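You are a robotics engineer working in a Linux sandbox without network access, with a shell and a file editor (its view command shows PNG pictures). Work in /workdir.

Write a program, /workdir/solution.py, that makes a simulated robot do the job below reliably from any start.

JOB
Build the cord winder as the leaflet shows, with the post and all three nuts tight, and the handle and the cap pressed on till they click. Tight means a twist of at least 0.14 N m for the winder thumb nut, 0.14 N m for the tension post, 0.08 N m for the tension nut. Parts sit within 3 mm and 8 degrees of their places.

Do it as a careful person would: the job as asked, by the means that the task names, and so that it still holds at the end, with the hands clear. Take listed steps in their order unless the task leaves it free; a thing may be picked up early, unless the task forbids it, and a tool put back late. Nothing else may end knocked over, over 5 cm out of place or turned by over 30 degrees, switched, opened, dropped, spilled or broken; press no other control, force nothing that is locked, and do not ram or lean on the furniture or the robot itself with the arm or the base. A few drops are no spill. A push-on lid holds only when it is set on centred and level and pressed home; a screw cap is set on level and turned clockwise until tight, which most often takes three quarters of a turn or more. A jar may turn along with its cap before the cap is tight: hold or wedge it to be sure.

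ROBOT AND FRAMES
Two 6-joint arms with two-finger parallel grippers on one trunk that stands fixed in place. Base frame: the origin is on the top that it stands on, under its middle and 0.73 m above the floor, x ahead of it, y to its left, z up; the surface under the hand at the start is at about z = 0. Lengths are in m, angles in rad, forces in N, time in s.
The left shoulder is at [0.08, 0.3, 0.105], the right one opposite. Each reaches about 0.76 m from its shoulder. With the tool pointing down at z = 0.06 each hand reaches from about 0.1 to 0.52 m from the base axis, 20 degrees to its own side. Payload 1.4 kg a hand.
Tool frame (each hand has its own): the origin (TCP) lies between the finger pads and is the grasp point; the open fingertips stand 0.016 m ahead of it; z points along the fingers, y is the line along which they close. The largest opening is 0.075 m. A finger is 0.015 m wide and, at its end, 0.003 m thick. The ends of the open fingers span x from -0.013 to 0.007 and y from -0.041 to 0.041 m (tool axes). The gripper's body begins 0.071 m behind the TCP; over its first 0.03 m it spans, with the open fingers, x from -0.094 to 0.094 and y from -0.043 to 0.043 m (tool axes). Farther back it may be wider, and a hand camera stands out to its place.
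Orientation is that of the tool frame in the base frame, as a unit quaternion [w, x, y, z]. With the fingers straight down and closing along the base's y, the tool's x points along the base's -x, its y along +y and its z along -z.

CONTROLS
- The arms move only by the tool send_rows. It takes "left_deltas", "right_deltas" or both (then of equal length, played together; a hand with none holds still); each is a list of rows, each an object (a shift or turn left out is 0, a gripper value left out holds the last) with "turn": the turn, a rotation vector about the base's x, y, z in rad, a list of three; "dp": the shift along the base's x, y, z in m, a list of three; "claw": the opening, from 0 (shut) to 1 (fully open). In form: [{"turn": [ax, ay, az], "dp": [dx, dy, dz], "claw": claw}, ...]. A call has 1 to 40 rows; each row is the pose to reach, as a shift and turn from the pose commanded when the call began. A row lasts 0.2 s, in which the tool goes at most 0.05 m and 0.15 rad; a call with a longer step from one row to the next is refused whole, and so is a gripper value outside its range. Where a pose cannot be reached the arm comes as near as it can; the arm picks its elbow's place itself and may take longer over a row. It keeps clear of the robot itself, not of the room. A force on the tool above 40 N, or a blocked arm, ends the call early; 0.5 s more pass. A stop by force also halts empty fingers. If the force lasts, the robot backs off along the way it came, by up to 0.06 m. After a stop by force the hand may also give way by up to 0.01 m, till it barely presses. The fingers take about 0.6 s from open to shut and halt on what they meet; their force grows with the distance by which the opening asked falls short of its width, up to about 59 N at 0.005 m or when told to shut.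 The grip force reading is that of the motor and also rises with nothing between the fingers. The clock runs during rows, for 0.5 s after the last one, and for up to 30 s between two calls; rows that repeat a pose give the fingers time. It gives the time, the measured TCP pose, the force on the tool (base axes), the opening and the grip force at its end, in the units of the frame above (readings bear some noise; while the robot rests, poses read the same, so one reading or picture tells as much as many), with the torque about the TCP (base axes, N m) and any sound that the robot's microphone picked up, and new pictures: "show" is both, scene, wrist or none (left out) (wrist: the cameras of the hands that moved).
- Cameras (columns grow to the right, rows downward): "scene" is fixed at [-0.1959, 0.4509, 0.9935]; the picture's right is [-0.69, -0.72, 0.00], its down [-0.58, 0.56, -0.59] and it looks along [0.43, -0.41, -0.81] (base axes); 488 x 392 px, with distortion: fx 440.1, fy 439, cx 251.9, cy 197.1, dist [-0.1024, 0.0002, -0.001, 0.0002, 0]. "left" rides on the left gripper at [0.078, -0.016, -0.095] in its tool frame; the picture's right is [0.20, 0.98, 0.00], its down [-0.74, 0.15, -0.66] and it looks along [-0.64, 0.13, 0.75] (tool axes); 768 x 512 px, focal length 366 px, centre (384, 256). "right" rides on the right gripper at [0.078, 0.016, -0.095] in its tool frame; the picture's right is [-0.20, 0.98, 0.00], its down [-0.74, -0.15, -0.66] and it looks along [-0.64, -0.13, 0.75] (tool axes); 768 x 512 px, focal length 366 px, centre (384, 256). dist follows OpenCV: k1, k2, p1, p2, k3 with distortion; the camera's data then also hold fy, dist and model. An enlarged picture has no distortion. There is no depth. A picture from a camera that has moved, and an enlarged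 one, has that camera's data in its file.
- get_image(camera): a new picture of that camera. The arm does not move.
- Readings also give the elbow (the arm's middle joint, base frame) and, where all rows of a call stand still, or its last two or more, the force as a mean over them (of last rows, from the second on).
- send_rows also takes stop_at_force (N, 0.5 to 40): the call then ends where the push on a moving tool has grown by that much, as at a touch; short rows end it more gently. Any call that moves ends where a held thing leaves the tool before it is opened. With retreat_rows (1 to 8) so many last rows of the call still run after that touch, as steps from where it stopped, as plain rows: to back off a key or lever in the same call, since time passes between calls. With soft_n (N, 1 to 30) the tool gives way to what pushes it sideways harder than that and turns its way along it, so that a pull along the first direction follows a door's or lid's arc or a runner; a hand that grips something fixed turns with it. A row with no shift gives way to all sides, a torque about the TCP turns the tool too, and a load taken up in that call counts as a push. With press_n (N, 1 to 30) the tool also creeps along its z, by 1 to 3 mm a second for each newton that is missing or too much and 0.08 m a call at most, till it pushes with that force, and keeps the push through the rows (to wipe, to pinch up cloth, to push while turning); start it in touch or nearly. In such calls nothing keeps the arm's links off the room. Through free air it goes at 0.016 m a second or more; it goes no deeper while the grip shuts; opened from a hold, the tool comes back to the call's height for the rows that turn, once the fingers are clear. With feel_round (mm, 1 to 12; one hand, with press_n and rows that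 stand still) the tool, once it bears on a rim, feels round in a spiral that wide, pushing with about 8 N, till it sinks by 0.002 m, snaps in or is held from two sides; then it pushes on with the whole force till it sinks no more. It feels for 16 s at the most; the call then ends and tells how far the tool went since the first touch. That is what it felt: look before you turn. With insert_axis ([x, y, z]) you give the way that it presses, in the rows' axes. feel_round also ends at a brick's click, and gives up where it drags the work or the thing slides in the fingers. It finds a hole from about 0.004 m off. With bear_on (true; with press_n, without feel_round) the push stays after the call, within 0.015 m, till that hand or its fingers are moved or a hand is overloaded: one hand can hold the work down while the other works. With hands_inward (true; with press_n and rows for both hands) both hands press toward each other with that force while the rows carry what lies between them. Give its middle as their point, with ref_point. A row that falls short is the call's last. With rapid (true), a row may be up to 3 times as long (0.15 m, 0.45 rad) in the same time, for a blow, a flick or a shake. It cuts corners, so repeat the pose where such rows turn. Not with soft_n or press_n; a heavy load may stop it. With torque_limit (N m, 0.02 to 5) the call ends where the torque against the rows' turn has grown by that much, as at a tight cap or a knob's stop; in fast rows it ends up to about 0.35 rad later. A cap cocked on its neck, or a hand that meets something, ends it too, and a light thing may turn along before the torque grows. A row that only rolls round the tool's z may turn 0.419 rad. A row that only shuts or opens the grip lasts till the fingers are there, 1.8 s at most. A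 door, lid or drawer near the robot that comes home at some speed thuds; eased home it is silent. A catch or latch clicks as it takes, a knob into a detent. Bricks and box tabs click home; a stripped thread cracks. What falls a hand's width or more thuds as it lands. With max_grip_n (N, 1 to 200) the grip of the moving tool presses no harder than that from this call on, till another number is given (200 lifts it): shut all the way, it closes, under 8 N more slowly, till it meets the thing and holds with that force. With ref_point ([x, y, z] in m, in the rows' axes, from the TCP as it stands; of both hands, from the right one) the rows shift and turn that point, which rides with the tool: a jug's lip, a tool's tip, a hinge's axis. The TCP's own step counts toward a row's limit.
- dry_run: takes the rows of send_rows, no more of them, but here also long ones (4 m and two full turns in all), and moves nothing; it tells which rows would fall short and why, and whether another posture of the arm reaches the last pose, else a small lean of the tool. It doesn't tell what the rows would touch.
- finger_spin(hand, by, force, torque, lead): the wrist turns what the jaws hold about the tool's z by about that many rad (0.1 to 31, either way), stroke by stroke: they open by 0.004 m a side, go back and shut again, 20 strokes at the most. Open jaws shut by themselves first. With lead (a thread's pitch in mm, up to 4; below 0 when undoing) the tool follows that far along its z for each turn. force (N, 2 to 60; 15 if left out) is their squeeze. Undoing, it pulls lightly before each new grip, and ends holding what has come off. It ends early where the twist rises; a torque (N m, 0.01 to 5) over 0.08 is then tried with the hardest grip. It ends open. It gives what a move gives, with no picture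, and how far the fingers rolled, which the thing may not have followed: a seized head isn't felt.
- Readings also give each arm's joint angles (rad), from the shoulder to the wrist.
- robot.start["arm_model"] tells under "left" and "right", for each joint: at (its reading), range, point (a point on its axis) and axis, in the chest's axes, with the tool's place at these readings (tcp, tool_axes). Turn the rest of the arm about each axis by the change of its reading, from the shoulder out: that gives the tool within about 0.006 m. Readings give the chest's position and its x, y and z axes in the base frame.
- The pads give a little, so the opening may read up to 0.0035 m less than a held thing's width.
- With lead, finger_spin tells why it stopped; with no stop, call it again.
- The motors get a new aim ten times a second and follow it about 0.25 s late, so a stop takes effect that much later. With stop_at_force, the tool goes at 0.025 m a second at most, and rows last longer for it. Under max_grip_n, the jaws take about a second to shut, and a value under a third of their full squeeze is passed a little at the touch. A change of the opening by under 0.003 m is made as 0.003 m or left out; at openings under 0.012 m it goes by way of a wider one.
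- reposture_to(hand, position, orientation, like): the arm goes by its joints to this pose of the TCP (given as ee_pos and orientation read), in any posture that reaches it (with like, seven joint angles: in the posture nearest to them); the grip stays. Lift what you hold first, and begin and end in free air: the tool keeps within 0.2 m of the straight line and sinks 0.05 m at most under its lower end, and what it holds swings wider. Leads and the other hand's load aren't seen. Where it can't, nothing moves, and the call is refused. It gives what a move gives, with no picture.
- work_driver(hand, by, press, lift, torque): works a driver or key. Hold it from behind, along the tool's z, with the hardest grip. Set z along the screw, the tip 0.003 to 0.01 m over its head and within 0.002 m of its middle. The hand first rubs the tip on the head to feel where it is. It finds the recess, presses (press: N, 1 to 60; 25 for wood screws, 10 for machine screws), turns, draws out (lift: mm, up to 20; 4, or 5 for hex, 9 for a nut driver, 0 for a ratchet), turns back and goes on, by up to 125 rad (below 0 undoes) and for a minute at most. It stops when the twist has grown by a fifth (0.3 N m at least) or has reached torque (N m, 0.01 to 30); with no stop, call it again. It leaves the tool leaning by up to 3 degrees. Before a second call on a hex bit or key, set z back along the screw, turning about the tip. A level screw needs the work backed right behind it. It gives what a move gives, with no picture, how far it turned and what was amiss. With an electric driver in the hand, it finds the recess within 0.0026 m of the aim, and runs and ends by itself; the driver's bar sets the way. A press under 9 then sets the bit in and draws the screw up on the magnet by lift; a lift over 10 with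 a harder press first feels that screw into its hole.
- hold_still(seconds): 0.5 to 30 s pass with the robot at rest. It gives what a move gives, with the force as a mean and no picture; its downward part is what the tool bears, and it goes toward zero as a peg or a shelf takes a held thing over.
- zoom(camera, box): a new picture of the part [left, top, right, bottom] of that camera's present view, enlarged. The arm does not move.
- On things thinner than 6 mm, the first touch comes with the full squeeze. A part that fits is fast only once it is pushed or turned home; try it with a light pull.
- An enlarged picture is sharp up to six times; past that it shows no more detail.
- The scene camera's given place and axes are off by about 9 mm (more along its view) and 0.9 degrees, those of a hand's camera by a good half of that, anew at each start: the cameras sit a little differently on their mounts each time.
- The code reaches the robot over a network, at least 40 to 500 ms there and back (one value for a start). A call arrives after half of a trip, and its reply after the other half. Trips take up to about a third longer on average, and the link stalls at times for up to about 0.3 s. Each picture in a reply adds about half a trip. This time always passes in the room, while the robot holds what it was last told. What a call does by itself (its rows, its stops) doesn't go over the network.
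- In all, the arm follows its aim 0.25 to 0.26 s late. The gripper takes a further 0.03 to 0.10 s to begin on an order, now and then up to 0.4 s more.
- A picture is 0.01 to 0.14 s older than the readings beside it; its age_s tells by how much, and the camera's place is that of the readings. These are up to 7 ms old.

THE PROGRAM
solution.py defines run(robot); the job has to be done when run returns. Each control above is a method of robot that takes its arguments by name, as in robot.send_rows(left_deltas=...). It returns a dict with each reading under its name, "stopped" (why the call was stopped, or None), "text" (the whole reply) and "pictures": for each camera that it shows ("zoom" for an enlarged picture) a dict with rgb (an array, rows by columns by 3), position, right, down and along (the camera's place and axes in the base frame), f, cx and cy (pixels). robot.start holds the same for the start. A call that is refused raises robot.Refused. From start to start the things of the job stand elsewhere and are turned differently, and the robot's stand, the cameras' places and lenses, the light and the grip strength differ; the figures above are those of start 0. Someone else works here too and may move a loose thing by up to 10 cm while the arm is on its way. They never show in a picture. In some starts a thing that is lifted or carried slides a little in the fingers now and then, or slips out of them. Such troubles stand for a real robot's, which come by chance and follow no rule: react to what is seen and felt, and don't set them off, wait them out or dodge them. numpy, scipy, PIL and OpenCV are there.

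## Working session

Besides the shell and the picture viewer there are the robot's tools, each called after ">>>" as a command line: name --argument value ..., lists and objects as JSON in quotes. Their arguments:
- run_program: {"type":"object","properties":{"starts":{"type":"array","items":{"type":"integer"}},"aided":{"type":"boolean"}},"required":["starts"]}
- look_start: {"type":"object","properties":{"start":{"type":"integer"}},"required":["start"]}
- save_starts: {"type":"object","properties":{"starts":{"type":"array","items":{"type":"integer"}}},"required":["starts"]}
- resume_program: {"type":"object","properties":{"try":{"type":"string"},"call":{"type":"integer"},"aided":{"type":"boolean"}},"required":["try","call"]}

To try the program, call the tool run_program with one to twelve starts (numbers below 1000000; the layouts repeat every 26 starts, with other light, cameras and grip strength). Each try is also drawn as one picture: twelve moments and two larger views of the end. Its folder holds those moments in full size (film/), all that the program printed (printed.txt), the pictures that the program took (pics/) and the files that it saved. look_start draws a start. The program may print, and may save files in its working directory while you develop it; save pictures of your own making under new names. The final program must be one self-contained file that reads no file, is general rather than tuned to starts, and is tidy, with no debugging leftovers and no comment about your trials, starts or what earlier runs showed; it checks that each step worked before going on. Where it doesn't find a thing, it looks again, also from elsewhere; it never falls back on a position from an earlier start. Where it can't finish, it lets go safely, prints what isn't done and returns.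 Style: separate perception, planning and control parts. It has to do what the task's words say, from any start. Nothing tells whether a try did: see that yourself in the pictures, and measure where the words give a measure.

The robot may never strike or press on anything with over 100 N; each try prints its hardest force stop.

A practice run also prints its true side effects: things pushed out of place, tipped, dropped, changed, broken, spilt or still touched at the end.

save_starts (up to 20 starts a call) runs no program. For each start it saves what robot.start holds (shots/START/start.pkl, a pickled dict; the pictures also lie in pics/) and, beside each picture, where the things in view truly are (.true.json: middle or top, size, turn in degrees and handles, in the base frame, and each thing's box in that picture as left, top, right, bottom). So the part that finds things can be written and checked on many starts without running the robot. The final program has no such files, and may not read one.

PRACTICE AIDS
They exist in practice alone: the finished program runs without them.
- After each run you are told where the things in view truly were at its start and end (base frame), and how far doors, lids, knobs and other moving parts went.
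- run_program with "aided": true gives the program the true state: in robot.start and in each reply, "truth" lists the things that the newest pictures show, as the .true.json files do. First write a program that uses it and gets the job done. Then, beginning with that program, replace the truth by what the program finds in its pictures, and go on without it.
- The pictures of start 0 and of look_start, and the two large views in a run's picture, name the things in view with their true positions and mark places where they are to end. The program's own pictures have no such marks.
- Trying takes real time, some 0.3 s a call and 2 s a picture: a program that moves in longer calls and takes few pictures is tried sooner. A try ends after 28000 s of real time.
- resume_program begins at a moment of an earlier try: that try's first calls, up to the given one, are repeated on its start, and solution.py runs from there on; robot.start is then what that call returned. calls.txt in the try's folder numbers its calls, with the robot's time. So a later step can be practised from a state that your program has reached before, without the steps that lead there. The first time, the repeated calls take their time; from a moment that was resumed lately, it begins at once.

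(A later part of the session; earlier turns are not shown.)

```bash
cd /workdir && cat src/f_finding.py src/h_control.py
```

```text
# ======================================================================================
# Perception: finding the fixtures and the parts
# ======================================================================================

SEARCH_GRID = Grid(5 * MM)


class Thing:
    """A shape at a place in the world; a part has a kind, too."""

    def __init__(self, mesh, T, kind=None):
        self.mesh, self.pose, self.kind = mesh, T, kind

    @property
    def middle(self):
        return apply(self.pose, self.mesh.centre)


def hiding(view, things, point, radius):
    """The hand and the things that may hide something within a radius of a point, with their poses in the camera's axes."""
    eye, back = view.camera[:3, 3], inv(view.camera)
    sight = np.linspace(point, eye, 24)
    near = [thing for thing in things if thing.mesh.distance(apply(inv(thing.pose), sight)).min() < radius + 8 * MM]
    return view.hand_parts + [(thing.mesh, back @ thing.pose) for thing in near]


def tone_slopes(view, weights, z):
    """Seen from above, which way a mix of the tones rises at each cell, with a length of at most one."""
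    clear = ~view.hand_mask(view.picture, 8)
    tone = view.from_above(cv2.blur(view.picture.tones() @ np.float32(weights), (3, 3)), SEARCH_GRID, z)
    known = cv2.erode(view.from_above(clear.astype(np.float32), SEARCH_GRID, z), np.ones((5, 5))) > 0.99
    slopes = np.array(np.gradient(cv2.GaussianBlur(tone, (0, 0), 1.2)))
    return slopes / np.sqrt((slopes ** 2).sum(0) + 0.02 ** 2) * known, known


def outline_search(views, sides, weights, z, yaws, count):
    """The likeliest level poses of a thing whose sides, each two ends and a weight, have more of a tone to their left."""
    slopes, known = (sum(part) for part in zip(*(tone_slopes(view, weights, z) for view in views)))
    slopes = (slopes / np.maximum(known, 1)).astype(np.float32)
    points = np.vstack([np.linspace(a, b, int(np.linalg.norm(np.subtract(b, a)) / 2)) * MM for a, b, _ in sides])
    lefts = np.vstack([np.tile(weight * unit([a[1] - b[1], b[0] - a[0]]), (int(np.linalg.norm(np.subtract(b, a)) / 2), 1))
                       for a, b, weight in sides])
    half = int(np.linalg.norm(points, axis=1).max() / SEARCH_GRID.pitch) + 2
    found = []
    for yaw in yaws:
        R = rot(yaw * EZ)[:2, :2]
        kernels = np.zeros((2 * half + 1, 2 * half + 1, 2), np.float32)
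        np.add.at(kernels, tuple(np.round(points @ R.T / SEARCH_GRID.pitch).astype(int).T + half), lefts @ R.T)
        score = sum(cv2.filter2D(slopes[i], -1, kernels[..., i], borderType=cv2.BORDER_CONSTANT) for i in range(2))
        cell = np.unravel_index(score.argmax(), score.shape)
        found.append((score[cell] / len(points), upright(SEARCH_GRID.x[cell], SEARCH_GRID.y[cell], 0, yaw)))
    return sorted(found, key=lambda item: -item[0])[:count]


def box_sides(half_x, half_y):
    corners = [(half_x, half_y), (-half_x, half_y), (-half_x, -half_y), (half_x, -half_y)]
    return [(corners[i - 1], corners[i], 1) for i in range(4)]


def fit_in_view(view, mesh, place, spread, reaches, picture=None, others=(), count=400):
    """Fit a mesh that is thought to be at a place in the world; spread is in the camera's axes."""
    T = inv(view.camera) @ place
    return fit_edges(picture or view.picture, mesh, T, T, spread, [*view.hand_parts, *others], reaches, count)


def find_plate(view):
    """The plate's fit in a view whose pose may be off by some degrees, or None."""
    spread = in_axes(view.camera[:3, :3].T, spread_of(20 * MM, 4 * DEG))
    middle = pose([-PLATE.centre[0], 0, 0])
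    places = outline_search([view], box_sides(142.7, 47.9), [0, 0, -1], PLATE_TOP * MM, np.arange(0, 180, 4) * DEG, 2)
    fits = [fit_in_view(view, PLATE, place @ upright(0, 0, 0, turn) @ middle, spread, (16, 12, 8, 5, 3, 2, 2), count=600)
            for score, place in places for turn in (0, np.pi) if score > 0.2]
    return max((fit for fit in fits if fit.support > 0.55 and fit.visible > 0.5),
               key=lambda fit: fit.support * fit.visible, default=None)


def sight_plate(calibration, view, others=()):
    """Improve the calibration with the plate's edges in a view. Tells whether they were found."""
    plate = calibration.plate
    doubt = None if plate is None else calibration.doubt(view, plate[:3, 3])
    if doubt is None or np.trace(doubt[:3, :3]) > (9 * MM) ** 2:
        fit = find_plate(view)
        if fit is not None and plate is not None:
            miss = difference(fit.pose, inv(view.camera) @ plate)
            fit = fit if miss @ np.linalg.solve(doubt + spread_of(4 * MM, DEG), miss) < 40 else None
    else:
        pixels = 3 * np.sqrt(np.trace(doubt[:2, :2])) * view.picture.f / np.linalg.norm(plate[:3, 3] - view.camera[:3, 3])
        reaches = np.geomspace(np.clip(pixels, 5, 18), 2, 5)
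        fit = fit_in_view(view, PLATE, plate, 9 * doubt, reaches, others=others, count=800)
    if fit is None or fit.support < 0.5 or fit.visible < 0.15:
        return False
    calibration.add(view, fit)
    return True


def find_board(views):
    """The board's pose, or None."""
    best, most = None, 0.0
    for score, place in outline_search(views, box_sides(92.3, 112.7), [0, 1, 1], BOARD_TOP * MM, np.arange(0, 180, 4) * DEG, 3):
        for view in sorted(views, key=lambda view: np.linalg.norm(view.pixels(place[:3, 3]) - view.picture.centre))[:3]:
            spread = in_axes(view.camera[:3, :3].T, spread_of([10 * MM, 10 * MM, 3 * MM], [0.5 * DEG, 0.5 * DEG, 4 * DEG]))
            fits = [fit_in_view(view, BOARD, place @ upright(0, 0, 0, turn), spread, (12, 8, 5, 3, 2, 2), count=600)
                    for turn in (0, np.pi)]
            fit = max(fits, key=lambda fit: fit.support)
            if score > 0.15 and fit.support > 0.4 and fit.visible > 0.6 and fit.support * fit.visible > most:
                best, most = view.camera @ fit.pose, fit.support * fit.visible
    return None if best is None else upright(*best[:2, 3], 0, azimuth(best[:3, 0]))


def find_leaflet(views):
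    """The pose of the leaflet's stand, from its white face against the table, or None."""
    rim = np.array([(x, 0, 0, 1) for x in np.linspace(-195, 195, 14)]
                   + [(side * 211, y, -side, 0) for side in (1, -1) for y in np.linspace(20, 160, 5)])
    images = [(view, view.picture.tones() @ np.float32([1, 0, -2]), view.hand_mask(view.picture, 8)) for view in views]

    def scores(places, offset):
        poses = hinged(twist(EZ), places[:, 2])
        poses[:, :2, 3] = places[:, :2]
        pairs = np.vstack([np.c_[rim[:, :2] + sign * offset * rim[:, 2:], np.zeros(len(rim))] for sign in (1, -1)]) * MM
        points = apply_each(poses @ LEAFLET_FACE, pairs).astype(np.float32)
        total, count = 0.0, 1e-3
        for view, whiteness, hand in images:
            pixels = view.pixels(points)
            u, v = np.clip(pixels, 0, view.picture.bounds[1]).astype(int).transpose(2, 0, 1)
            seen = np.logical_and(*np.split(view.picture.contains(pixels) & ~hand[v, u], 2, axis=1))
            total = total + seen * np.tanh(np.subtract(*np.split(whiteness[v, u], 2, axis=1)) / 0.4)
            count = count + seen
        return (total / np.maximum(count, 1)).mean(1)

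    found = []
    for yaw in np.arange(-155, -24, 5) * DEG:
        places = lattice(np.arange(0.3, 0.8, 0.02), np.arange(-0.5, 0.5, 0.02), [yaw])
        merit = scores(places, 20)
        found.append((merit.max(), places[merit.argmax()]))
    refined = []
    for _, place in sorted(found, key=lambda item: -item[0])[:4]:
        for offset in (12, 6, 4):
            steps = np.linspace(-1.5, 1.5, 7) * offset
            places = place + lattice(steps * MM, steps * MM, steps * 0.25 * DEG)
            merit = scores(places, offset)
            place = places[merit.argmax()]
        refined.append((merit.max(), place))
    merit, (x, y, yaw) = max(refined, key=lambda item: item[0])
    return upright(x, y, 0, yaw) if merit > 0.4 else None


def coarse_pitch(mesh):
    return np.clip(mesh.size / 34, 0.25 * MM, 0.9 * MM)


def fit_closely(picture, mesh, T, prior, spread, others):
    """Fit a part whose pose T is right within about two millimetres; all is in the camera's axes."""
    for pitch, reaches in ((coarse_pitch(mesh), (6, 4, 3)), (coarse_pitch(mesh) / 2.4, (5, 3.5, 2.5, 2.5))):
        window = picture.around(apply(T, mesh.centre), mesh.size + 10 * pitch, pitch)
        fit = fit_edges(window, mesh, T, prior, spread, others, reaches, 300)
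        T = fit.pose
    return fit


def turns_to_try(kind, T):
    """The turns about the vertical that give a part in the pose T a new look."""
    if abs(T[2, 2]) > 0.98:
        steps = {0: 1, 18: 4, 60: 8, 180: 16, 360: 56}[round(kind.period / DEG)]
        return np.arange(steps) * kind.period / steps
    steps = 2 * int(np.clip(kind.height / MM / 1.8, 8, 40))
    return full_circle(steps)[:steps // 2 if kind.reversible else steps]


def level_under(things, point):
    """The height of the plate or the board at a point, or else of the table."""
    for mesh, top in ((PLATE, PLATE_TOP), (BOARD, BOARD_TOP)):
        for thing in things:
            if thing.mesh is mesh and mesh.distance(apply(inv(thing.pose), [[*point[:2], 5 * MM]]))[0] < 0:
                return top * MM
    return 0.0


def holders_near(things, kind, point, radius):
    """The poses in which the board's holders near a point keep a part of a kind."""
    poses = [thing.pose @ T for thing in things if thing.mesh is BOARD for held, T in HOLDERS if held is kind]
    return [T for T in poses if np.linalg.norm((T[:3, 3] - point)[:2]) < radius]


def along_sight(view, T, point, rise):
    """T moved along the line of sight through a point till it lies higher by rise."""
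    sight = point - view.camera[:3, 3]
    return shifted(T, sight * rise / min(sight[2], -0.02))


def resting_guesses(view, kind, point, things):
    """For each way to rest, the poses that a part could have with its middle on the line of sight through a point."""
    for rest in kind.rests:
        T = shifted(rest, point - apply(rest, kind.mesh.centre))
        raised = along_sight(view, T, point, BOARD_TOP * MM - kind.bottom(T))
        T = along_sight(view, T, point, level_under(things, apply(raised, kind.mesh.centre)) - kind.bottom(T))
        yield hinged(twist(EZ, apply(T, kind.mesh.centre)), turns_to_try(kind, T)) @ T
    for T in holders_near(things, kind, point, 20 * MM):
        yield [T]


def leaning_guesses(view, kind, point, things):
    """The same for a part that is propped up by something else."""
    for tilt in np.array([16, 32, 48, 70, 110, 132, 148, 164][:4 if kind.reversible else 8]) * DEG:
        T = pose(rotation=rot(tilt * EX))
        T = shifted(T, point - apply(T, kind.mesh.centre))
        T = along_sight(view, T, point, level_under(things, point) - kind.bottom(T))
        yield hinged(twist(EZ, apply(T, kind.mesh.centre)), full_circle(int(8 + 16 * np.sin(tilt)))) @ T


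def at_rest(view, kind, T, things):
    """The resting pose that is next to T as the view sees it, or None."""
    down, middle = -T[2, :3], apply(T, kind.mesh.centre)
    holders = [H for H in holders_near(things, kind, middle, 7 * MM) if H[:3, 2] @ T[:3, 2] > 0.9]
    rest = holders[0] if holders else min(kind.rests, key=lambda rest: kind.apart(down, -rest[2, :3]))
    if kind.apart(down, -rest[2, :3]) > 10 * DEG:
        return None
    face = -rest[2, :3]
    if not kind.sides:
        face = np.r_[unit(down[:2]) * np.linalg.norm(face[:2]), abs(face[2]) * np.sign(down[2]) if kind.reversible else face[2]]
    T = turned(T, swing_between(T[:3, :3] @ face, -EZ), middle)
    raised = along_sight(view, T, middle, BOARD_TOP * MM - kind.bottom(T))
    levels = [kind.bottom(rest)] if holders else [level_under(things, p) for p in (apply(raised, kind.mesh.centre), middle)]
    level = min(levels, key=lambda level: abs(level - kind.bottom(T)))
    return along_sight(view, T, middle, level - kind.bottom(T))


def sunk(kind, T, things):
    """How deep a part would be in the table, the plate or the board."""
    skin = apply(T, kind.skin[:, :3])
    fixtures = [thing for thing in things if thing.mesh in (PLATE, BOARD)]
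    return -min([kind.bottom(T)] + [thing.mesh.distance(apply(inv(thing.pose), skin)).min() for thing in fixtures])


def bore_contrast(picture, kind, T):
    """How uneven the end that faces the camera looks, and how squarely it faces it."""
    facing = -T[:3, 2] @ unit(T[:3, 3])
    spots = np.vstack([ring(radius, (facing > 0) * kind.height / MM, 16) for radius in (1, 2.2, 3.4, 5, 6)]) * MM
    lightness = np.log(sample(cv2.GaussianBlur(picture.rgb, (0, 0), 2), picture.project(apply(T, spots))).sum(-1) + 15.0)
    plane = np.c_[spots[:, :2], np.ones(len(spots))]
    return np.std(lightness - plane @ np.linalg.lstsq(plane, lightness, rcond=None)[0]), facing


def fit_part(view, picture, kind, T, things):
    """Fit a part near a pose in the world, resting on level ground unless the picture says otherwise."""
    back, R = inv(view.camera), view.camera[:3, :3].T
    others = hiding(view, things, apply(T, kind.mesh.centre), kind.mesh.size)
    fit = fit_closely(picture, kind.mesh, back @ T, back @ T, spread_of(8 * MM, 12 * DEG), others)
    fit.evidence -= 0.15 * abs(fit.evidence)
    found = view.camera @ fit.pose
    rest, depth = at_rest(view, kind, found, things), sunk(kind, found, things)
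    sunken = depth > 2 * MM
    if rest is None and not sunken:
        return fit
    leeway = 12 * DEG if rest is None else 0.6 * DEG
    rest = along_sight(view, found, apply(found, kind.mesh.centre), depth) if rest is None else rest
    spread = in_axes(R, spread_of([5 * MM, 5 * MM, 0.5 * MM], [leeway, leeway, 10 * DEG]))
    level = fit_closely(picture, kind.mesh, back @ rest, back @ rest, spread, others)
    level.evidence -= abs(level.evidence) * np.clip((abs(kind.bottom(view.camera @ level.pose) - kind.bottom(rest)) - 2 * MM) / (6 * MM), 0, 1)
    return level if sunken or level.evidence > fit.evidence else fit


def search_part(view, picture, kind, point, radius, things, guesses=resting_guesses):
    """The fits of a part within a radius of a point, the best first."""
    back, mesh, pitch = inv(view.camera), kind.mesh, coarse_pitch(kind.mesh) * 1.3
    window = picture.around(apply(back, point), mesh.size + radius, pitch)
    others = hiding(view, things, point, mesh.size)
    pixels = int(radius * window.f / apply(back, point)[2])
    found = []
    for group in guesses(view, kind, point, things):
        slid = sorted((slide_search(window, mesh, back @ T, pixels, others) for T in group), key=lambda item: -item[0])
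        rivals = [item for item in slid if item[1][:3, 2] @ slid[0][1][:3, 2] < 0]
        found += slid[:1 + (len(slid) > 8)] + rivals[:1]
    found.sort(key=lambda item: -item[0])
    fits = [fit_part(view, picture, kind, view.camera @ T, things) for score, T in found[:6] if score >= 0.6 * found[0][0]]
    for fit in fits if kind.blind else ():
        contrast, facing = bore_contrast(picture, kind, fit.pose)
        if abs(facing) > 0.2 and (contrast > 0.06) != (facing < 0):
            fit.evidence -= 0.6 * abs(fit.evidence)
    return sorted(fits, key=lambda fit: -fit.evidence)


def refit_part(view, picture, part, radius, things):
    """Fit a part that should be within a radius of where it was, and turned much as it was."""
    back, pitch = inv(view.camera), coarse_pitch(part.mesh) * 1.3
    window = picture.around(apply(back, part.middle), part.mesh.size + radius, pitch)
    pixels = int(radius * window.f / apply(back, part.middle)[2])
    _, T = slide_search(window, part.mesh, back @ part.pose, pixels, hiding(view, things, part.middle, part.mesh.size))
    return fit_part(view, picture, part.kind, shifted(part.pose, apply(view.camera @ T, part.mesh.centre) - part.middle), things)


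def fit_seated(view, picture, kind, seat, things, play=1.0):
    """Fit a part that should be on the axis of its seat, at about its height and turned in any way."""
    back = inv(view.camera)
    others = hiding(view, things, apply(seat, kind.mesh.centre), kind.mesh.size)
    spread = in_axes(back[:3, :3], spread_of([1.2 * MM, 1.2 * MM, 4 * MM], [play * DEG, play * DEG, 6 * DEG]))
    turns = np.array([0, -6, 6, -12, 12]) * DEG if kind.sides else turns_to_try(kind, seat)
    guesses = [back @ shifted(T, rise * MM * EZ) for T in spun(seat, turns) for rise in (0, 4, 9)]
    window = picture.around(apply(back @ seat, kind.mesh.centre), kind.mesh.size + 14 * MM, coarse_pitch(kind.mesh) * 1.3)
    slid = sorted(((*slide_search(window, kind.mesh, T, 4, others), T) for T in guesses), key=lambda item: -item[0])
    return max((fit_closely(picture, kind.mesh, T, prior, spread, others) for _, T, prior in slid[:2]), key=lambda fit: fit.support)


def fit_load(view, picture, kind, hand):
    """Fit a part between the fingers, given the pose that the hand should have in the part's frame."""
    to_camera = inv(view.arm.mount)

    def fit_near(prior, shift, turn):
        hinge = carry(prior[:3, 3] - apply(to_camera, Grasp.PAD))
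        spread = hinge @ in_axes(to_camera[:3, :3], spread_of([shift, 0.3 * MM, shift], [0.5 * DEG, turn, 0.5 * DEG])) @ hinge.T
        spread += in_axes(prior[:3, :3], spread_of(0, [0, 0, 6 * DEG]))
        return fit_closely(picture, kind.mesh, prior, prior, spread, view.hand_parts)

    fit = fit_near(to_camera @ inv(hand), 1.2 * MM, 2 * DEG)
    window = picture.around(apply(fit.pose, kind.mesh.centre), kind.mesh.size + 14 * MM, coarse_pitch(kind.mesh) * 1.3)
    slips = [to_camera @ shifted(turned(inv(hand), turn * DEG * EY, Grasp.PAD), [x * MM, 0, z * MM])
             for turn, x, z in lattice([-24, -16, -8, 0, 8, 16, 24], [-4, 0, 4], [0, 4])]
    score, T = max((slide_search(window, kind.mesh, T, 4, view.hand_parts, 100) for T in slips), key=lambda item: item[0])
    slipped = fit_near(T, 3 * MM, 5 * DEG)
    return slipped if slipped.support > fit.support + 0.08 else fit


# ======================================================================================
# Control: the arms
# ======================================================================================

class Trouble(Exception):
    """A step did not go as planned; the job looks again and tries anew."""


class Arm:
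    """Moves one arm by its joints, making up for their friction, and keeps what it last read."""

    DRAG = np.array([4.5, 8.5, 9.0, 6.0, 6.0, 6.0]) * 1e-3
    STIFFNESS = np.array([100.0, 120.0, 100.0, 10.0, 10.0, 10.0])
    ROW_SHIFT, ROW_TURN, ROWS = 0.048, 0.145, 40

    def __init__(self, robot, model):
        self.robot, self.model, self.side, self.kinematics = robot, model, model.side, model.kinematics
        self.q, self.lag, self.reply = self.kinematics.from_reply(robot.start), np.zeros(6), robot.start
        self.aim, self.way, self.heard = None, np.zeros(6), ""

    @property
    def gap(self):
        return self.reply[self.side + "_finger_gap"]

    @property
    def force(self):
        return np.array(self.reply[self.side + "_contact_force"])

    @property
    def hand(self):
        return self.model.hand(self.q, self.lag)

    def read(self, reply, path=()):
        """Take in a reply; the joints are taken to have come there along the path."""
        q = self.kinematics.from_reply(reply)
        trail = np.array([self.q, *path]) if len(path) else np.array([self.q, q])
        steps = np.diff(trail, axis=0)
        share = np.abs(steps) + 1e-9
        for step in steps + (q - trail[-1]) * share / share.sum(0):
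            self.lag = np.clip(self.lag - step / TrueArm.PLAY, -1, 1)
        self.q, self.reply = q, reply

    def reposture(self, q):
        """Let the robot go to the joint angles by itself, which also makes its command known."""
        T = self.kinematics.forward(q)
        x, y, z, w = Rotation.from_matrix(T[:3, :3]).as_quat()
        self.read(self.robot.reposture_to(hand=self.side, position=T[:3, 3].tolist(), orientation=[w, x, y, z]))
        self.aim, self.way = np.array(q), np.zeros(6)

    def command(self, aims, path=(), claw=None, **options):
        """Send joint commands as rows, splitting the steps that are too long."""
        if self.aim is None:
            self.reposture(self.q)
        rows, last = [], self.aim
        for aim in np.clip(aims, self.kinematics.lower + 0.004, self.kinematics.upper - 0.004):
            step = difference(self.kinematics.forward(aim), self.kinematics.forward(last))
            turn = max(np.linalg.norm(step[3:]), np.abs(aim - last).max())
            count = int(max(np.linalg.norm(step[:3]) / self.ROW_SHIFT, turn / self.ROW_TURN)) + 1
            rows, last = [*rows, *np.linspace(last, aim, count + 1)[1:]], aim
        while rows:
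            origin = self.kinematics.forward(self.aim)
            steps = [difference(T, origin) for T in self.kinematics.forward(np.array(rows[:self.ROWS]))]
            count = next((i for i, step in enumerate(steps) if np.linalg.norm(step[3:]) > 2.9), len(steps))
            deltas = [{"dp": step[:3].tolist(), "turn": step[3:].tolist()} for step in steps[:count]]
            if claw is not None:
                deltas[0]["claw"] = float(np.clip(claw / FULL_OPENING, 0, 1))
            reply = self.robot.send_rows(**{self.side + "_deltas": deltas}, **options)
            self.aim, rows = rows[count - 1], rows[count:]
            self.heard += str(reply.get("heard", ""))
            if reply["stopped"]:
                self.read(reply)
                self.aim = None
                raise Trouble(f"the {self.side} arm was stopped: {reply['stopped']}")
        self.read(reply, path)

    def follow(self, path, push=0.0, **options):
        """Run through readings, one for each row, each joint commanded ahead by its friction."""
        aims, last = [], self.q
        for q in path:
            moving = np.abs(q - last) > 4e-4
            self.way, last = np.where(moving, np.sign(q - last), self.way), np.where(moving, q, last)
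            aims.append(q + self.way * self.DRAG)
        self.command(np.array(aims) + push, path, **options)

    def move(self, waypoints, speed=1.0, **options):
        """Run the joints straight from one waypoint to the next, slowing down at each."""
        path, last = [], self.q
        for q in waypoints:
            poses = self.kinematics.forward(np.linspace(last, q, 9))
            steps = np.array([difference(b, a) for a, b in zip(poses, poses[1:])])
            rows = 8 * max(np.linalg.norm(steps[:, :3], axis=1).max() / 0.042, np.linalg.norm(steps[:, 3:], axis=1).max() / 0.13)
            path += [last + share * (q - last) for share in eased(rows / speed)]
            last = q
        self.follow(path, **options)

    def line(self, goal, pace, start=None):
        """Readings that take the true hand straight to a pose, by about pace metres a row."""
        start = self.model.hand(self.q) if start is None else start
        step = difference(goal, start)
        rows = max(np.linalg.norm(step[:3]) / pace, np.linalg.norm(step[3:]) / 0.12)
        path = self.model.solve(np.array([nudged(start, share * step) for share in eased(rows)]))
        if self.kinematics.margin(path).min() < 0:
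            raise Trouble(f"the {self.side} arm cannot reach that far")
        return path

    def glide(self, goal, pace=15 * MM, **options):
        self.follow(self.line(goal, pace), **options)

    def withdraw(self, lift, draw=0.0):
        """Rise straight, then draw back along the fingers."""
        top = backed_off(self.hand, lift)
        self.follow([*self.line(top, 10 * MM), *(self.line(backed_off(top, 0, draw), 15 * MM, top) if draw else ())])

    def wound(self, q, point, wrench):
        """By how much the joints' commands must lead for the hand to exert a force at a point, and a moment."""
        return self.model.sensitivity(q, self.lag, point)[:, :6].T @ wrench / self.STIFFNESS

    def exert(self, point, force=(0, 0, 0), moment=(0, 0, 0)):
        lead = self.wound(self.q, point, np.r_[force, moment])
        self.command([self.q + lead + np.clip(lead, -self.DRAG, self.DRAG)] * 2)

    def relax(self):
        self.way = np.zeros(6)
        self.command([self.q])

    def circle(self, hand, axis, start, end, force=0.0, **options):
        """Turn the hand's pose about a vertical axis from one angle to another, pressing down with a force."""
        turns = start + (end - start) * eased(abs(end - start) / 0.135)
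        path = self.model.solve(hinged(twist(EZ, axis), turns) @ hand)
        push = np.array([self.wound(q, axis, np.r_[0, 0, -force, 0, 0, 0]) for q in path])
        self.follow(path, push, **options)

    def trim(self, point, target, tolerance, tries=6):
        """Bring a point of the hand's frame over a target, moving only the wrist, whose steps are the finest."""
        for _ in range(tries):
            now = apply(self.hand, point)
            if np.linalg.norm((target - now)[:2]) < tolerance:
                break
            step = np.zeros(6)
            step[3:5] = np.linalg.solve(self.model.sensitivity(self.q, self.lag, now)[:2, 3:5], (target - now)[:2])
            step[np.abs(step) < 0.45 * tolerance / Body.LEVERS] = 0
            self.way = np.sign(step)
            self.command([self.q + step + self.way * (self.DRAG + TrueArm.PLAY * (self.way * self.lag + 1))])

    def set_gap(self, gap):
        self.command([self.q if self.aim is None else self.aim], claw=gap, max_grip_n=200)

    def grip(self, force):
        self.command([self.q if self.aim is None else self.aim], claw=0.0, max_grip_n=force)

    def view(self):
        reply = self.robot.get_image(camera=self.side)
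        return View(self.model, self.q, self.lag, self.gap, Picture(reply["pictures"][self.side]))

    def enlarged(self, view, point, radius):
        """An enlarged picture of what lies within a radius of a point."""
        seen = apply(inv(view.camera), point)
        size = np.array([view.picture.width, view.picture.height])
        half = np.clip(view.picture.f * radius / max(seen[2], 0.03), 43, 255) * np.array([1.5, 1])
        middle = np.clip(view.picture.project(seen), half, size - half)
        reply = self.robot.zoom(camera=self.side, box=np.r_[middle - half, middle + half].astype(int).tolist())
        return Picture(reply["pictures"]["zoom"])


def eased(rows):
    """The shares of a way at the ends of about so many rows, beginning and ending slowly."""
    count = int(np.ceil(rows + 2.2)) if rows > 0.8 else 1 + int(rows > 0.3)
    paces = np.minimum(np.minimum(np.arange(1, count + 1) * 0.45, np.arange(count, 0, -1) ** 1.5 * 0.17), 1)
    return np.cumsum(paces) / paces.sum()
```

```bash
cd /workdir && cat src/g_planning.py src/i_rig.py
```

```text
# ======================================================================================
# Planning: free space, routes, grasps and places
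# ======================================================================================

CLEAR_SIGHT = unit([0, -0.38, 1])  # in a hand camera's axes: midway between the fingertips and the picture's edge


class Room:
    """The table and everything that is known to stand on it."""

    HORIZON = 30 * MM

    def __init__(self, things=()):
        self.things = list(things)

    def without(self, *things):
        return Room(thing for thing in self.things if thing not in things)

    def gaps(self, centres, radii, horizon):
        """The gap between each sphere and the nearest thing, as far as a horizon."""
        gaps, radii = np.full(len(centres), horizon), np.broadcast_to(radii, len(centres))
        squares = np.einsum("ij,ij->i", centres, centres)
        for thing in self.things:
            middle, reach = thing.middle, thing.mesh.size + horizon
            near = np.flatnonzero(squares - 2 * np.einsum("ij,j->i", centres, middle) + middle @ middle < (radii + reach) ** 2)
            if len(near):
                distances = thing.mesh.distance(apply(inv(thing.pose), centres[near])) - radii[near]
                gaps[near] = np.minimum(gaps[near], distances)
        return gaps

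    def clearance(self, spheres):
        """For each set of spheres (x, y, z, radius), the least gap to the table or a thing."""
        gaps = self.gaps(spheres[..., :3].reshape(-1, 3), spheres[..., 3].ravel(), self.HORIZON).reshape(spheres.shape[:-1])
        return np.minimum(gaps, spheres[..., 2] - spheres[..., 3]).min(-1)


def placed_spheres(poses, spheres):
    centres = apply_each(poses, spheres[:, :3])
    return np.concatenate([centres, np.broadcast_to(spheres[:, 3:], (*centres.shape[:-1], 1))], -1)


def backed_off(hand, lift, draw=0.0):
    """A hand's pose raised by lift and drawn back along its fingers."""
    return shifted(hand, lift * EZ - draw * hand[..., :3, 2])


class Body:
    """One arm in the room, with its fingers at some gap and perhaps a load, given as spheres in the hand's frame."""

    LEVERS = np.array([0.45, 0.45, 0.4, 0.25, 0.2, 0.14])
    HIGH = np.array([-0.2, 0.12, -0.12, 0.0])
    MARGIN, JOINT_MARGIN = 16 * MM, 0.04

    def __init__(self, arm, room, gap, load=None):
        self.arm, self.room = arm, room
        self.spheres = hand_spheres(gap) if load is None else np.vstack([hand_spheres(gap), load])

    def clearance(self, q):
        links = self.arm.links(q)
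        spheres = [placed_spheres(links[..., i, :, :], group) for i, group in ARM_SPHERES.items()]
        return self.room.clearance(np.concatenate([*spheres, placed_spheres(self.arm.hand(q), self.spheres)], -2))

    def reaches(self, q):
        return self.arm.kinematics.margin(q) > self.JOINT_MARGIN

    def approach_cost(self, hands, lift, draw=0.0, needed=0.0):
        """What it costs to come to each of the hand's poses, along the fingers by draw and then down by lift.

        It is infinite where it cannot be done."""
        way = [backed_off(hands, height) for height in (0, *np.arange(6 * MM, lift, 12 * MM), lift)]
        way += [backed_off(hands, lift, share * draw) for share in (0.5, 1) if draw]
        q = self.arm.solve(np.stack(way, 1))
        margins = self.arm.kinematics.margin(q).min(1)
        costs, able = np.full(len(hands), np.inf), margins > self.JOINT_MARGIN
        if able.any():
            able[able] = self.clearance(q[able, 0]) > needed
        if able.any():
            gaps = self.clearance(q[able, 1:]).min(1)
            tight = np.maximum(1 - gaps / (7 * MM), 0)
            costs[able] = np.where(gaps > needed, 0.1 / margins[able] + 4 * tight ** 2, np.inf)
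        return costs

    def length(self, path):
        return np.linalg.norm(np.diff(path, axis=0) * self.LEVERS, axis=1).sum()

    def is_free(self, a, b, ends, growth=0.15):
        """Whether the joints can run straight from a to b; near some ends the gap may be as small as it is there."""
        q = np.linspace(a, b, int(self.length([a, b]) / (12 * MM)) + 2)
        needed = np.full(len(q), self.MARGIN)
        for end, gap in ends:
            needed = np.minimum(needed, gap - 1.5 * MM + growth * np.linalg.norm((q - end) * self.LEVERS, axis=1))
        return (self.clearance(q) >= needed).all()

    def ways_out(self, q, ends):
        """Free ways from q: straight up, and from there on toward the folded pose. Their tops join the ends."""
        ways, rise, here = [], [q], [(q, self.clearance(q))]
        for lift in (0, 25, 50, 75, 110):
            top = self.arm.solve(shifted(self.arm.hand(q), lift * MM * EZ)) if lift else q
            if lift and not (self.reaches(top) and self.is_free(q, top, here, 0.0)):
                break
            rise = [q, top] if lift else rise
            ways.append(rise)
            ends.append((top, self.clearance(top)))
            for share in (0.35, 0.7, 1.0):
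                folded = top + share * np.r_[0, self.HIGH - top[1:5], 0]
                if not self.is_free(top, folded, ends):
                    break
                ways.append([*rise, folded])
        return ways

    def route(self, start, goal):
        """Joint angles to pass through, the goal included, or None."""
        ends = [(q, self.clearance(q)) for q in (start, goal)]
        if self.is_free(start, goal, ends):
            return [goal]
        outs, ins = (self.ways_out(q, ends) for q in (start, goal))
        pairs = sorted(((a, b) for a in outs for b in ins),
                       key=lambda pair: self.length([*pair[0], *pair[1][::-1]]) + 0.03 * (len(pair[0]) + len(pair[1])))
        for a, b in pairs[:30] + pairs[30::4]:
            if self.is_free(a[-1], b[-1], ends):
                return [*a[1:], *b[::-1]]
        random = np.random.default_rng(0)
        for _ in range(150):
            a, b = (ways[random.integers(len(ways))] for ways in (outs, ins))
            via = (a[-1] + b[-1]) / 2 + random.normal(0, [0.3, 0.3, 0.3, 0.4, 0.5, 1.0])
            if self.reaches(via) and self.is_free(a[-1], via, ends) and self.is_free(via, b[-1], ends):
                return [*a[1:], via, *b[::-1]]
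        return None


class Grasp:
    """A pose of the hand in a part's frame, and the width of the part between the fingers."""

    PAD = np.array([0, 0, 10 * MM])
    ROOM_TO_TAKE, ROOM_TO_LEAVE, OVER_GROUND = (13 * MM, 7 * MM), 6 * MM, 1.5 * MM

    def __init__(self, kind, hand, width, cost=0.0):
        self.kind, self.hand, self.width, self.cost = kind, hand, width, cost

    @property
    def lean(self):
        """The angle between the fingers and the part's downward axis."""
        return np.pi - tilt_of(self.hand)

    @property
    def span(self):
        """The gap that open fingers need; more than the width where they stand askew to the part."""
        return self.width + 22 * MM * (abs(self.hand[2, 1]) > 0.2)

    @property
    def load(self):
        return placed_spheres(inv(self.hand), self.kind.skin)

    @property
    def key(self):
        """The same for grasps that differ only by a turn that the part allows."""
        rows = self.hand[:3] if self.kind.sides else self.hand[2]
        return (self.width, *np.round(rows * [15, 15, 15, 300]).ravel())

    def closed(self, hand=None):
        """The grasp once the fingers, from this or another pose, have brought the part's axis midway between them."""
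        hand = self.hand if hand is None else hand
        pad = apply(hand, self.PAD)
        hand = turned(hand, swing_between(hand[:3, 1], hand[:3, 1] * [1, 1, 0]), pad)
        return Grasp(self.kind, shifted(hand, -(pad @ hand[:3, 1]) * hand[:3, 1]), self.width, self.cost)


def closing_directions(part, waist, awkward):
    R = part.pose[:3, :3]
    if part.kind.sides:
        directions = [R @ heading(angle * DEG) for angle in part.kind.sides[waist]]
        return [d for d in directions if abs(d[2]) < 0.5]
    level = np.cross(R[:, 2], EZ)
    if np.linalg.norm(level) > 0.55:
        variants = lattice([0, 30, -30], [0, 18, -18]) * DEG if awkward else [(0, 0)]
        return [rot(skew * EZ) @ rot(roll * R[:, 2]) @ unit(sign * level) for sign in (1, -1) for skew, roll in variants]
    directions = [unit(np.cross(R[:, 2], heading(angle))) for angle in full_circle(24)]
    return [d for d in directions if abs(d[2]) < 0.3]


def grasps_of(part, awkward=False):
    """The ways in which the fingers fit round a part as it lies; the awkward ones turn it as they close."""
    kind, T, grasps = part.kind, part.pose, []
    back, ground, rise = inv(T), kind.bottom(T), T[2, 2]
    for waist, (radius, low, high) in enumerate(kind.waists):
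        heights = [low + 6 * MM] if rise > 0.8 else [high - 6 * MM] if rise < -0.8 else np.linspace(low + 5 * MM, high - 3 * MM, 3)
        for closing in closing_directions(part, waist, awkward):
            down = -T[:3, 2] * np.sign(rise) if abs(rise) > 0.8 else unit(closing * closing[2] - EZ)
            for lean in np.array([0, 8, 16, 24, 30, 34, 38, 41, 45, 50, 56, -8, -16, -24, -32, -37, -41, -46, -52]) * DEG:
                along = rot(closing * lean) @ down
                R = np.c_[np.cross(closing, along), closing, along]
                for height in heights:
                    hand = back @ pose(apply(T, height * EZ) - R @ Grasp.PAD, R)
                    if rise > 0.6:
                        hand = shifted(hand, max(low - apply(hand, FINGER_TIP)[:, 2].min(), 0) * EZ)
                    lowest = apply(T @ hand, FINGER_TIP)[:, 2].min() - abs(closing[2]) * (radius + 8 * MM)
                    hand = shifted(hand, max(ground + Grasp.OVER_GROUND - lowest, 0) * back[:3, 2])
                    cost = 2.0 * waist + (lean / (50 * DEG)) ** 2 + 6 * abs(closing[2]) + 4 * abs(hand[2, 1])
                    grasps.append(Grasp(kind, hand, 2 * radius, cost))
    return grasps


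class Taking:
    """A grasp that an arm can come down on, with the gap to which it opens."""

    LIFT, DRAW = 15 * MM, 23 * MM

    def __init__(self, arm, grasp, gap, cost):
        self.arm, self.grasp, self.gap, self.cost = arm, grasp, gap, cost


def takings_of(arm, room, part, grasps):
    """The grasps that the arm can make, the cheapest first."""
    found = []
    for span in {grasp.span for grasp in grasps}:
        waiting = [grasp for grasp in grasps if grasp.span == span]
        for extra, spare in enumerate(Grasp.ROOM_TO_TAKE):
            if not waiting:
                break
            gap = min(span + spare, FULL_OPENING)
            hands = part.pose @ np.array([grasp.hand for grasp in waiting])
            costs = Body(arm, room.without(part), gap).approach_cost(hands, Taking.LIFT, Taking.DRAW)
            for i in np.flatnonzero(costs < np.inf):
                if part.mesh.distance(apply(waiting[i].hand, hand_spheres(gap)[:, :3])).min() < 1.5 * MM:
                    costs[i] = np.inf
            found += [Taking(arm, g, gap, g.cost + cost + 1.5 * extra) for g, cost in zip(waiting, costs) if cost < np.inf]
            waiting = [g for g, cost in zip(waiting, costs) if cost > 2]
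    return sorted(found, key=lambda taking: taking.cost)


class Goal:
    """Poses in which a part may be left, each with a cost, and the lift from which it has to come down on them."""

    def __init__(self, poses, costs, lift):
        self.poses, self.costs, self.lift = poses, np.broadcast_to(costs, len(poses)), lift

    def best(self, arm, room, grasp, needed=0.0):
        """The cost and the pose of the best way to leave a part so held, with a gap that is needed to other things."""
        hands = self.poses @ grasp.hand
        leans = np.pi - tilt_of(hands)
        costs = np.where(leans < 65 * DEG, self.costs + 2 * (leans / (50 * DEG)) ** 2, np.inf)
        body, least, best = Body(arm, room, grasp.width + Grasp.ROOM_TO_LEAVE), np.inf, None
        for batch in np.array_split(np.argsort(costs), len(costs) // 60 + 1):
            batch = batch[costs[batch] < least]
            if len(batch):
                totals = costs[batch] + body.approach_cost(hands[batch], self.lift, needed=needed)
                if totals.min() < least:
                    least, best = totals.min(), self.poses[batch[totals.argmin()]]
        return least, best


def free_spots(room, ground, arms, part, count=8):
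    """Roomy places within the outline of ground points that one of the arms reaches with ease, and their costs."""
    faces = ConvexHull(ground[:, :2]).equations
    spots = lattice(np.arange(0.1, 0.62, 0.02), np.arange(-0.56, 0.57, 0.02), [8 * MM])
    spots = spots[(spots[:, :2] @ faces[:, :2].T + faces[:, 2]).max(1) < 0]
    gaps = room.gaps(spots, np.linalg.norm(part.mesh.vertices[:, :2], axis=1).max(), 70 * MM)
    costs = np.where(gaps > 14 * MM, (1 - gaps / (70 * MM)) ** 2 * 6, np.inf) + np.linalg.norm(spots - part.middle, axis=1)
    strains = [((np.linalg.norm((spots - arm.kinematics.origin)[:, :2], axis=1) - 0.31) / 0.14) ** 4 for arm in arms]
    costs, chosen = costs + np.min(strains, 0), []
    ranks = costs + 2.0 * (np.max(strains, 0) > 1.5)
    while len(chosen) < count and ranks.min() < 14:
        chosen.append((spots[ranks.argmin()] * [1, 1, 0], costs[ranks.argmin()]))
        distances = np.linalg.norm(spots - spots[ranks.argmin()], axis=1)
        ranks = np.where(distances < 0.05, np.inf, ranks + 1.5 * (distances < 0.15))
    return chosen


class Layover:
    """Places on the table where a part can be left, no further from upright than it is, each with a cost."""

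    TURNS, LIFT = hinged(twist(EZ), full_circle(12)), 35 * MM

    def __init__(self, part, spots):
        self.kind = kind = part.kind
        rests = [rest for rest in kind.rests if kind.stands or abs(rest[2, 2]) < 0.9]
        most = max(tilt_of(part.pose), min(tilt_of(rest) for rest in rests)) + 25 * DEG
        self.rests = [self.settled(kind, rest) for rest in rests if tilt_of(rest) < most]
        self.places = np.array([shifted(self.TURNS, spot) for spot, _ in spots]).reshape(-1, 4, 4)
        self.costs = [np.repeat([cost for _, cost in spots], len(self.TURNS)) for _ in self.rests]

    @staticmethod
    def settled(kind, T):
        """The pose on the table with its middle over the origin and, if the part is round, its axis leaning toward x."""
        if not kind.sides:
            T = turned(T, -azimuth(T[:3, 2]) * EZ)
        return kind.grounded(shifted(T, -apply(T, kind.mesh.centre)), 0.0)

    def look_ahead(self, rooms, goal_for):
        """Add to each place what it costs to take the part on from there; rooms holds the room of each arm."""
        for rest, costs in zip(self.rests, self.costs):
            grasps = {grasp.key: grasp for grasp in grasps_of(Thing(self.kind.mesh, rest, self.kind))}.values()
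            onward = np.full(len(costs), np.inf)
            for arm, room in rooms.items():
                ways = [(g.cost + goal_for(g).best(arm, room, g)[0], g) for g in grasps]
                for cost, g in sorted((way for way in ways if way[0] < np.inf), key=lambda way: way[0])[:10]:
                    body = Body(arm, room, min(g.width + Grasp.ROOM_TO_TAKE[0], FULL_OPENING))
                    onward = np.minimum(onward, cost + body.approach_cost(self.places @ rest @ g.hand, Taking.LIFT, Taking.DRAW, MM))
            onward = onward.reshape(-1, len(self.TURNS))
            if abs(rest[2, 2]) > 0.98 and not self.kind.sides:
                onward[:] = onward.min(1, keepdims=True)
            costs += (onward + sum(np.isinf(np.roll(onward, step, 1)) for step in (1, -1))).ravel()
        return self

    def goal_for(self, grasp):
        """The poses for a part so held: in a rest, or so near it that it drops into it."""
        kind, closing, poses, totals = self.kind, grasp.hand[:3, 1], [np.eye(4)[None]], [[np.inf]]
        for rest, costs in zip(self.rests, self.costs):
            tilts = [tilt_of(rest), np.pi - tilt_of(rest)][:1 + kind.reversible]
            downs = [-rest[2, :3]] if kind.sides else [rot(unit(closing * [1, 1, 0]) * sign * tilt) @ -EZ for tilt in tilts
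                                                       for sign in ((1, -1) if np.sin(tilt) > 0.1 else (1,))]
            for down in downs:
                lean = angle_between(down, grasp.hand[:3, 2])
                for slack in () if abs(down @ closing) > 0.2 or lean > 60 * DEG else (0, 4, -4, 8, -8) if lean > 35 * DEG else (0,):
                    T = pose(rotation=rot(swing_between(rot(closing * slack * DEG) @ down, -EZ)))
                    if angle_between(T[:3, :3] @ grasp.hand[:3, 2], -EZ) < min(lean + 1e-3, 52 * DEG):
                        poses.append(self.places @ self.settled(kind, T))
                        totals.append(costs + (slack / 5) ** 2)
        return Goal(np.concatenate(poses), np.concatenate(totals), self.LIFT)


def plan_transfer(rooms, takings, goal_for):
    """The cheapest of the takings, counting the way to leave the part; goal_for gives the Goal for a grasp."""
    best, least, known = None, np.inf, {}
    for taking in takings:
        if taking.cost >= least:
            break
        held = taking.grasp.closed()
        key = taking.arm.side, held.key
        if key not in known:
            known[key] = goal_for(held).best(taking.arm, rooms[taking.arm], held)[0]
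        if taking.cost + known[key] < least:
            best, least = taking, taking.cost + known[key]
    return least, best


def plan_fetching(rooms, part, takings, goal_for, spots):
    """The first move on the way to a goal: a taking, and the layover on the table that it leads to, if one is needed."""
    plans, layover = [], None
    for moves in range(1, 5):
        cost, taking = plan_transfer(rooms, takings, goal_for)
        plans.append((cost + 2 * moves, taking, layover))
        if min(plan[0] for plan in plans) < 7 + 6 * moves or not takings or not spots or moves == 4:
            break
        layover = Layover(part, spots).look_ahead(rooms, goal_for)
        goal_for = layover.goal_for
    return min(plans, key=lambda plan: plan[0])


def random_postures(arm, count=20000):
    """Joint angles with the hand well over the table and its camera looking down."""
    low, high = [-2.0, -0.7, -0.6, -1.7, -0.9, -1.95], [2.0, 0.9, 0.8, -0.08, 0.9, 1.95]
    q = np.random.default_rng(1).uniform(low, high, (count, 6))
    hands = np.concatenate([arm.hand(batch) for batch in np.array_split(q, 20)])
    return q[(hands[:, 2, 3] > 0.09) & (hands[:, 2, 3] < 0.42) & ((hands @ arm.mount)[:, 2, 2] < -0.45)]


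def sharpness(view, q, points):
    """For each posture and point, the pixels to a millimetre of table; zero where the hand's camera would not see it."""
    cameras = view.arm.camera(q)
    seen = apply_each(inv(cameras), points)
    pixels = view.picture.project(seen)
    u, v = np.clip(pixels, 0, view.picture.bounds[1]).astype(int).transpose(2, 0, 1)
    clear = view.picture.contains(pixels, 20) & (seen[..., 2] > 0.05) & ~view.hand_mask(view.picture, 16)[v, u]
    distances = np.linalg.norm(seen, axis=-1)
    steepness = (cameras[:, None, 2, 3] - points[:, 2]) / distances
    return clear * (steepness > 0.45) * view.picture.f * MM / distances * np.sqrt(np.abs(steepness))


def viewing_postures(body, start, point, radius, avoid=(), axis=None):
    """Joint angles that give a near, slanting and unhindered view of a point, the best first.

    avoid: directions not to look from. axis: a level direction along which to look, if it can be done."""
    arm = body.arm
    lean, side, roll, distances = lattice([-0.5, -0.25, 0, 0.25, 0.5, 0.8], [-0.6, -0.3, 0, 0.3, 0.6], np.linspace(-1.9, 1.9, 9),
                                          [0.19, 0.23, 0.28, 0.35]).T
    hands = upright(*point, azimuth(point - arm.kinematics.origin)) @ hinged(twist(EY), -lean) @ hinged(twist(EX), side)
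    hands = hands @ hinged(twist(EZ), roll) @ pose(rotation=Kinematics.TOOL[:3, :3])
    targets = apply(arm.mount, CLEAR_SIGHT * distances[:, None])
    hands[:, :3, 3] -= np.einsum("nij,nj->ni", hands[:, :3, :3], targets)
    q = arm.solve(hands)
    able = body.reaches(q) & (hands[:, 2, 3] > 0.08)
    q, distances, directions = q[able], distances[able], unit((hands[able] @ arm.mount)[:, :3, 3] - point)
    costs = (np.arccos(directions[:, 2]) / (38 * DEG) - 1) ** 2 * 3 + 8 * np.abs(distances - 4.2 * radius)
    costs += np.linalg.norm((q - start) * Body.LEVERS, axis=1)
    for direction in avoid:
        costs += 4 * np.maximum(directions @ direction - 0.5, 0)
    if axis is not None:
        costs += 8 * np.maximum(0.55 - np.abs(directions @ axis), 0)
    lines = point + directions[:, None] * np.linspace(radius + 12 * MM, 0.17, 12)[:, None]
    gaps = body.room.gaps(lines.reshape(-1, 3), 0.0, Room.HORIZON).reshape(-1, 12).min(1)
    return q[np.argsort(costs + 3 * np.maximum(1 - gaps / min(radius, 15 * MM), 0))]


def screwing_arcs(body, hand, axis, needed):
    """The unbroken ranges of turns about a vertical axis through which the hand can go, each as lowest and highest."""
    turns = np.arange(-6.3, 6.3, 0.05)
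    q = body.arm.solve(hinged(twist(EZ, axis), turns) @ hand)
    free = body.arm.kinematics.margin(q) > 0.08
    free[free] = body.clearance(q[free]) > needed
    return [(turns[span][0], turns[span][-1]) for span, in ndimage.find_objects(ndimage.label(free)[0])]


def first_reachable(body, start, postures, tries=12):
    """The route to the first of the postures that is clear of everything and can be got to, or None."""
    for batch in np.array_split(postures, len(postures) // 60 + 1):
        for q in batch[body.clearance(batch) > Body.MARGIN + 4 * MM] if len(batch) else ():
            route, tries = body.route(start, q), tries - 1
            if route or not tries:
                return route
    return None


# ======================================================================================
# Control: getting about and looking
# ======================================================================================

class Rig:
    """Both arms in the room. One of them works at a time, while the other is parked."""

    # Joint angles of the right arm, mirrored for the left one.
    PARKED = np.array([0, -0.45, 0.4, -0.1, 0, 0])
    FIRST_VIEWS = np.array([[0.3, -0.2, -0.1, -0.1, 0.6, -1.9], [0.75, -0.55, 0.45, -0.1, 0, 0],
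                            [1.05, -0.4, 0.2, -0.15, -0.6, 1.9], [0.55, -0.35, 0.1, -0.15, -0.8, 1.9]])

    def __init__(self, robot):
        self.calibration = Calibration(robot.start)
        self.arms = {side: Arm(robot, model) for side, model in self.calibration.arms.items()}
        self.room = Room([Thing(POLE, np.eye(4))] + [Thing(SHOULDER, upright(*arm.kinematics.origin[:2])) for arm in self.arms.values()])
        self.postures = {side: random_postures(arm.model) for side, arm in self.arms.items()}
        self.working, self.last_view = None, {}

    @staticmethod
    def sided(arm, q):
        return q * (1 if arm.side == "right" else np.array([-1, 1, 1, 1, -1, -1]))

    def other(self, arm):
        return self.arms["left" if arm.side == "right" else "right"]

    def room_of(self, arm):
        """The room with the other arm parked in it."""
        return Room([*self.room.things, Thing(FOLDED_ARM, upright(*self.other(arm).kinematics.origin[:2]))])

    def body(self, arm, gap=0.0, load=None, without=()):
        return Body(arm.model, self.room_of(arm).without(*without), max(gap, arm.gap), load)

    def use(self, arm):
        if self.working not in (None, arm):
            self.park(self.working)
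        self.working = arm

    def park(self, arm):
        self.travel(arm, self.PARKED)
        self.working = None

    def travel(self, arm, q, gap=None, load=None, without=()):
        """Go to joint angles by a free route, setting the fingers to a gap on the way."""
        route = self.body(arm, gap or 0.0, load, without).route(arm.q, q)
        if route is None:
            raise Trouble(f"there is no free way for the {arm.side} arm")
        arm.move(route, claw=gap)

    def look(self, arm):
        self.last_view[arm.side] = view = arm.view()
        return view

    def fold(self):
        for arm in self.arms.values():
            arm.reposture(self.PARKED)

    def first_views(self, arm):
        """Look over the middle of the table from near the shoulder, and find where the camera sits on the hand."""
        views = []
        self.use(arm)
        for q, gap in zip(self.sided(arm, self.FIRST_VIEWS), (30 * MM, 15 * MM, FULL_OPENING, 15 * MM)):
            self.travel(arm, q, gap)
            views.append(self.look(arm))
        arm.model.mount, support = fit_mount(views)
        if support < 0.35:
            raise Trouble(f"the {arm.side} camera does not show its fingers")
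        return views

    def calibrate(self, arm, count):
        """Look at the plate from the postures that tell most about the arm."""
        plate, postures, views = self.calibration.plate, self.postures[arm.side], []
        outline = apply(plate, lattice(np.linspace(-150, 120, 6), [-45, 45], [PLATE_TOP]) * MM)
        quality = sharpness(self.last_view[arm.side], postures, outline)
        worth = np.sqrt(np.minimum(quality, 1.3).mean(1)) * ((quality > 0).mean(1) > 0.7)
        choice = np.argsort(-worth * np.random.default_rng(2).uniform(0.7, 1, len(worth)))[:min(300, (worth > 0).sum())]
        self.use(arm)
        choice = choice[self.body(arm).clearance(postures[choice]) > Body.MARGIN + 4 * MM][:80]
        for _ in range(min(count, len(choice))):
            choice = np.array(sorted(choice, key=lambda i: -worth[i] * self.calibration.gain(arm.side, postures[i])))
            route = first_reachable(self.body(arm), arm.q, postures[choice])
            if route is None:
                break
            arm.move(route)
            choice = choice[np.abs(postures[choice] - route[-1]).max(1) > 0.01]
            views.append(self.look(arm))
            sight_plate(self.calibration, views[-1])
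        return views

    def look_at(self, arm, point, radius, avoid=(), axis=None):
        """Bring the camera near a point, looking from none of the directions to avoid. Gives the view, or None."""
        self.use(arm)
        body = self.body(arm)
        route = first_reachable(body, arm.q, viewing_postures(body, arm.q, point, radius, avoid, axis))
        if route is None:
            return None
        arm.move(route)
        return self.look(arm)

    def nearest_arm(self, point):
        return min(self.arms.values(), key=lambda arm: np.linalg.norm((arm.kinematics.origin - point)[:2]))

    def misplacement(self, view, load=()):
        """The motion that takes things on the plate from where they are to where this view shows them."""
        plate, back = self.calibration.plate, inv(view.camera)
        near = [thing for thing in (*self.room.things, *load) if thing.kind and np.linalg.norm(thing.middle - plate[:3, 3]) < 0.22]
        fit = fit_in_view(view, PLATE, plate, 9 * self.calibration.doubt(view, plate[:3, 3]), (7, 5, 3, 2, 2),
                          others=[(thing.mesh, back @ thing.pose) for thing in near], count=1000)
        if fit.support < 0.4:
            return np.eye(4)
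        self.calibration.add(view, fit)
        return view.camera @ fit.pose @ inv(plate)
```

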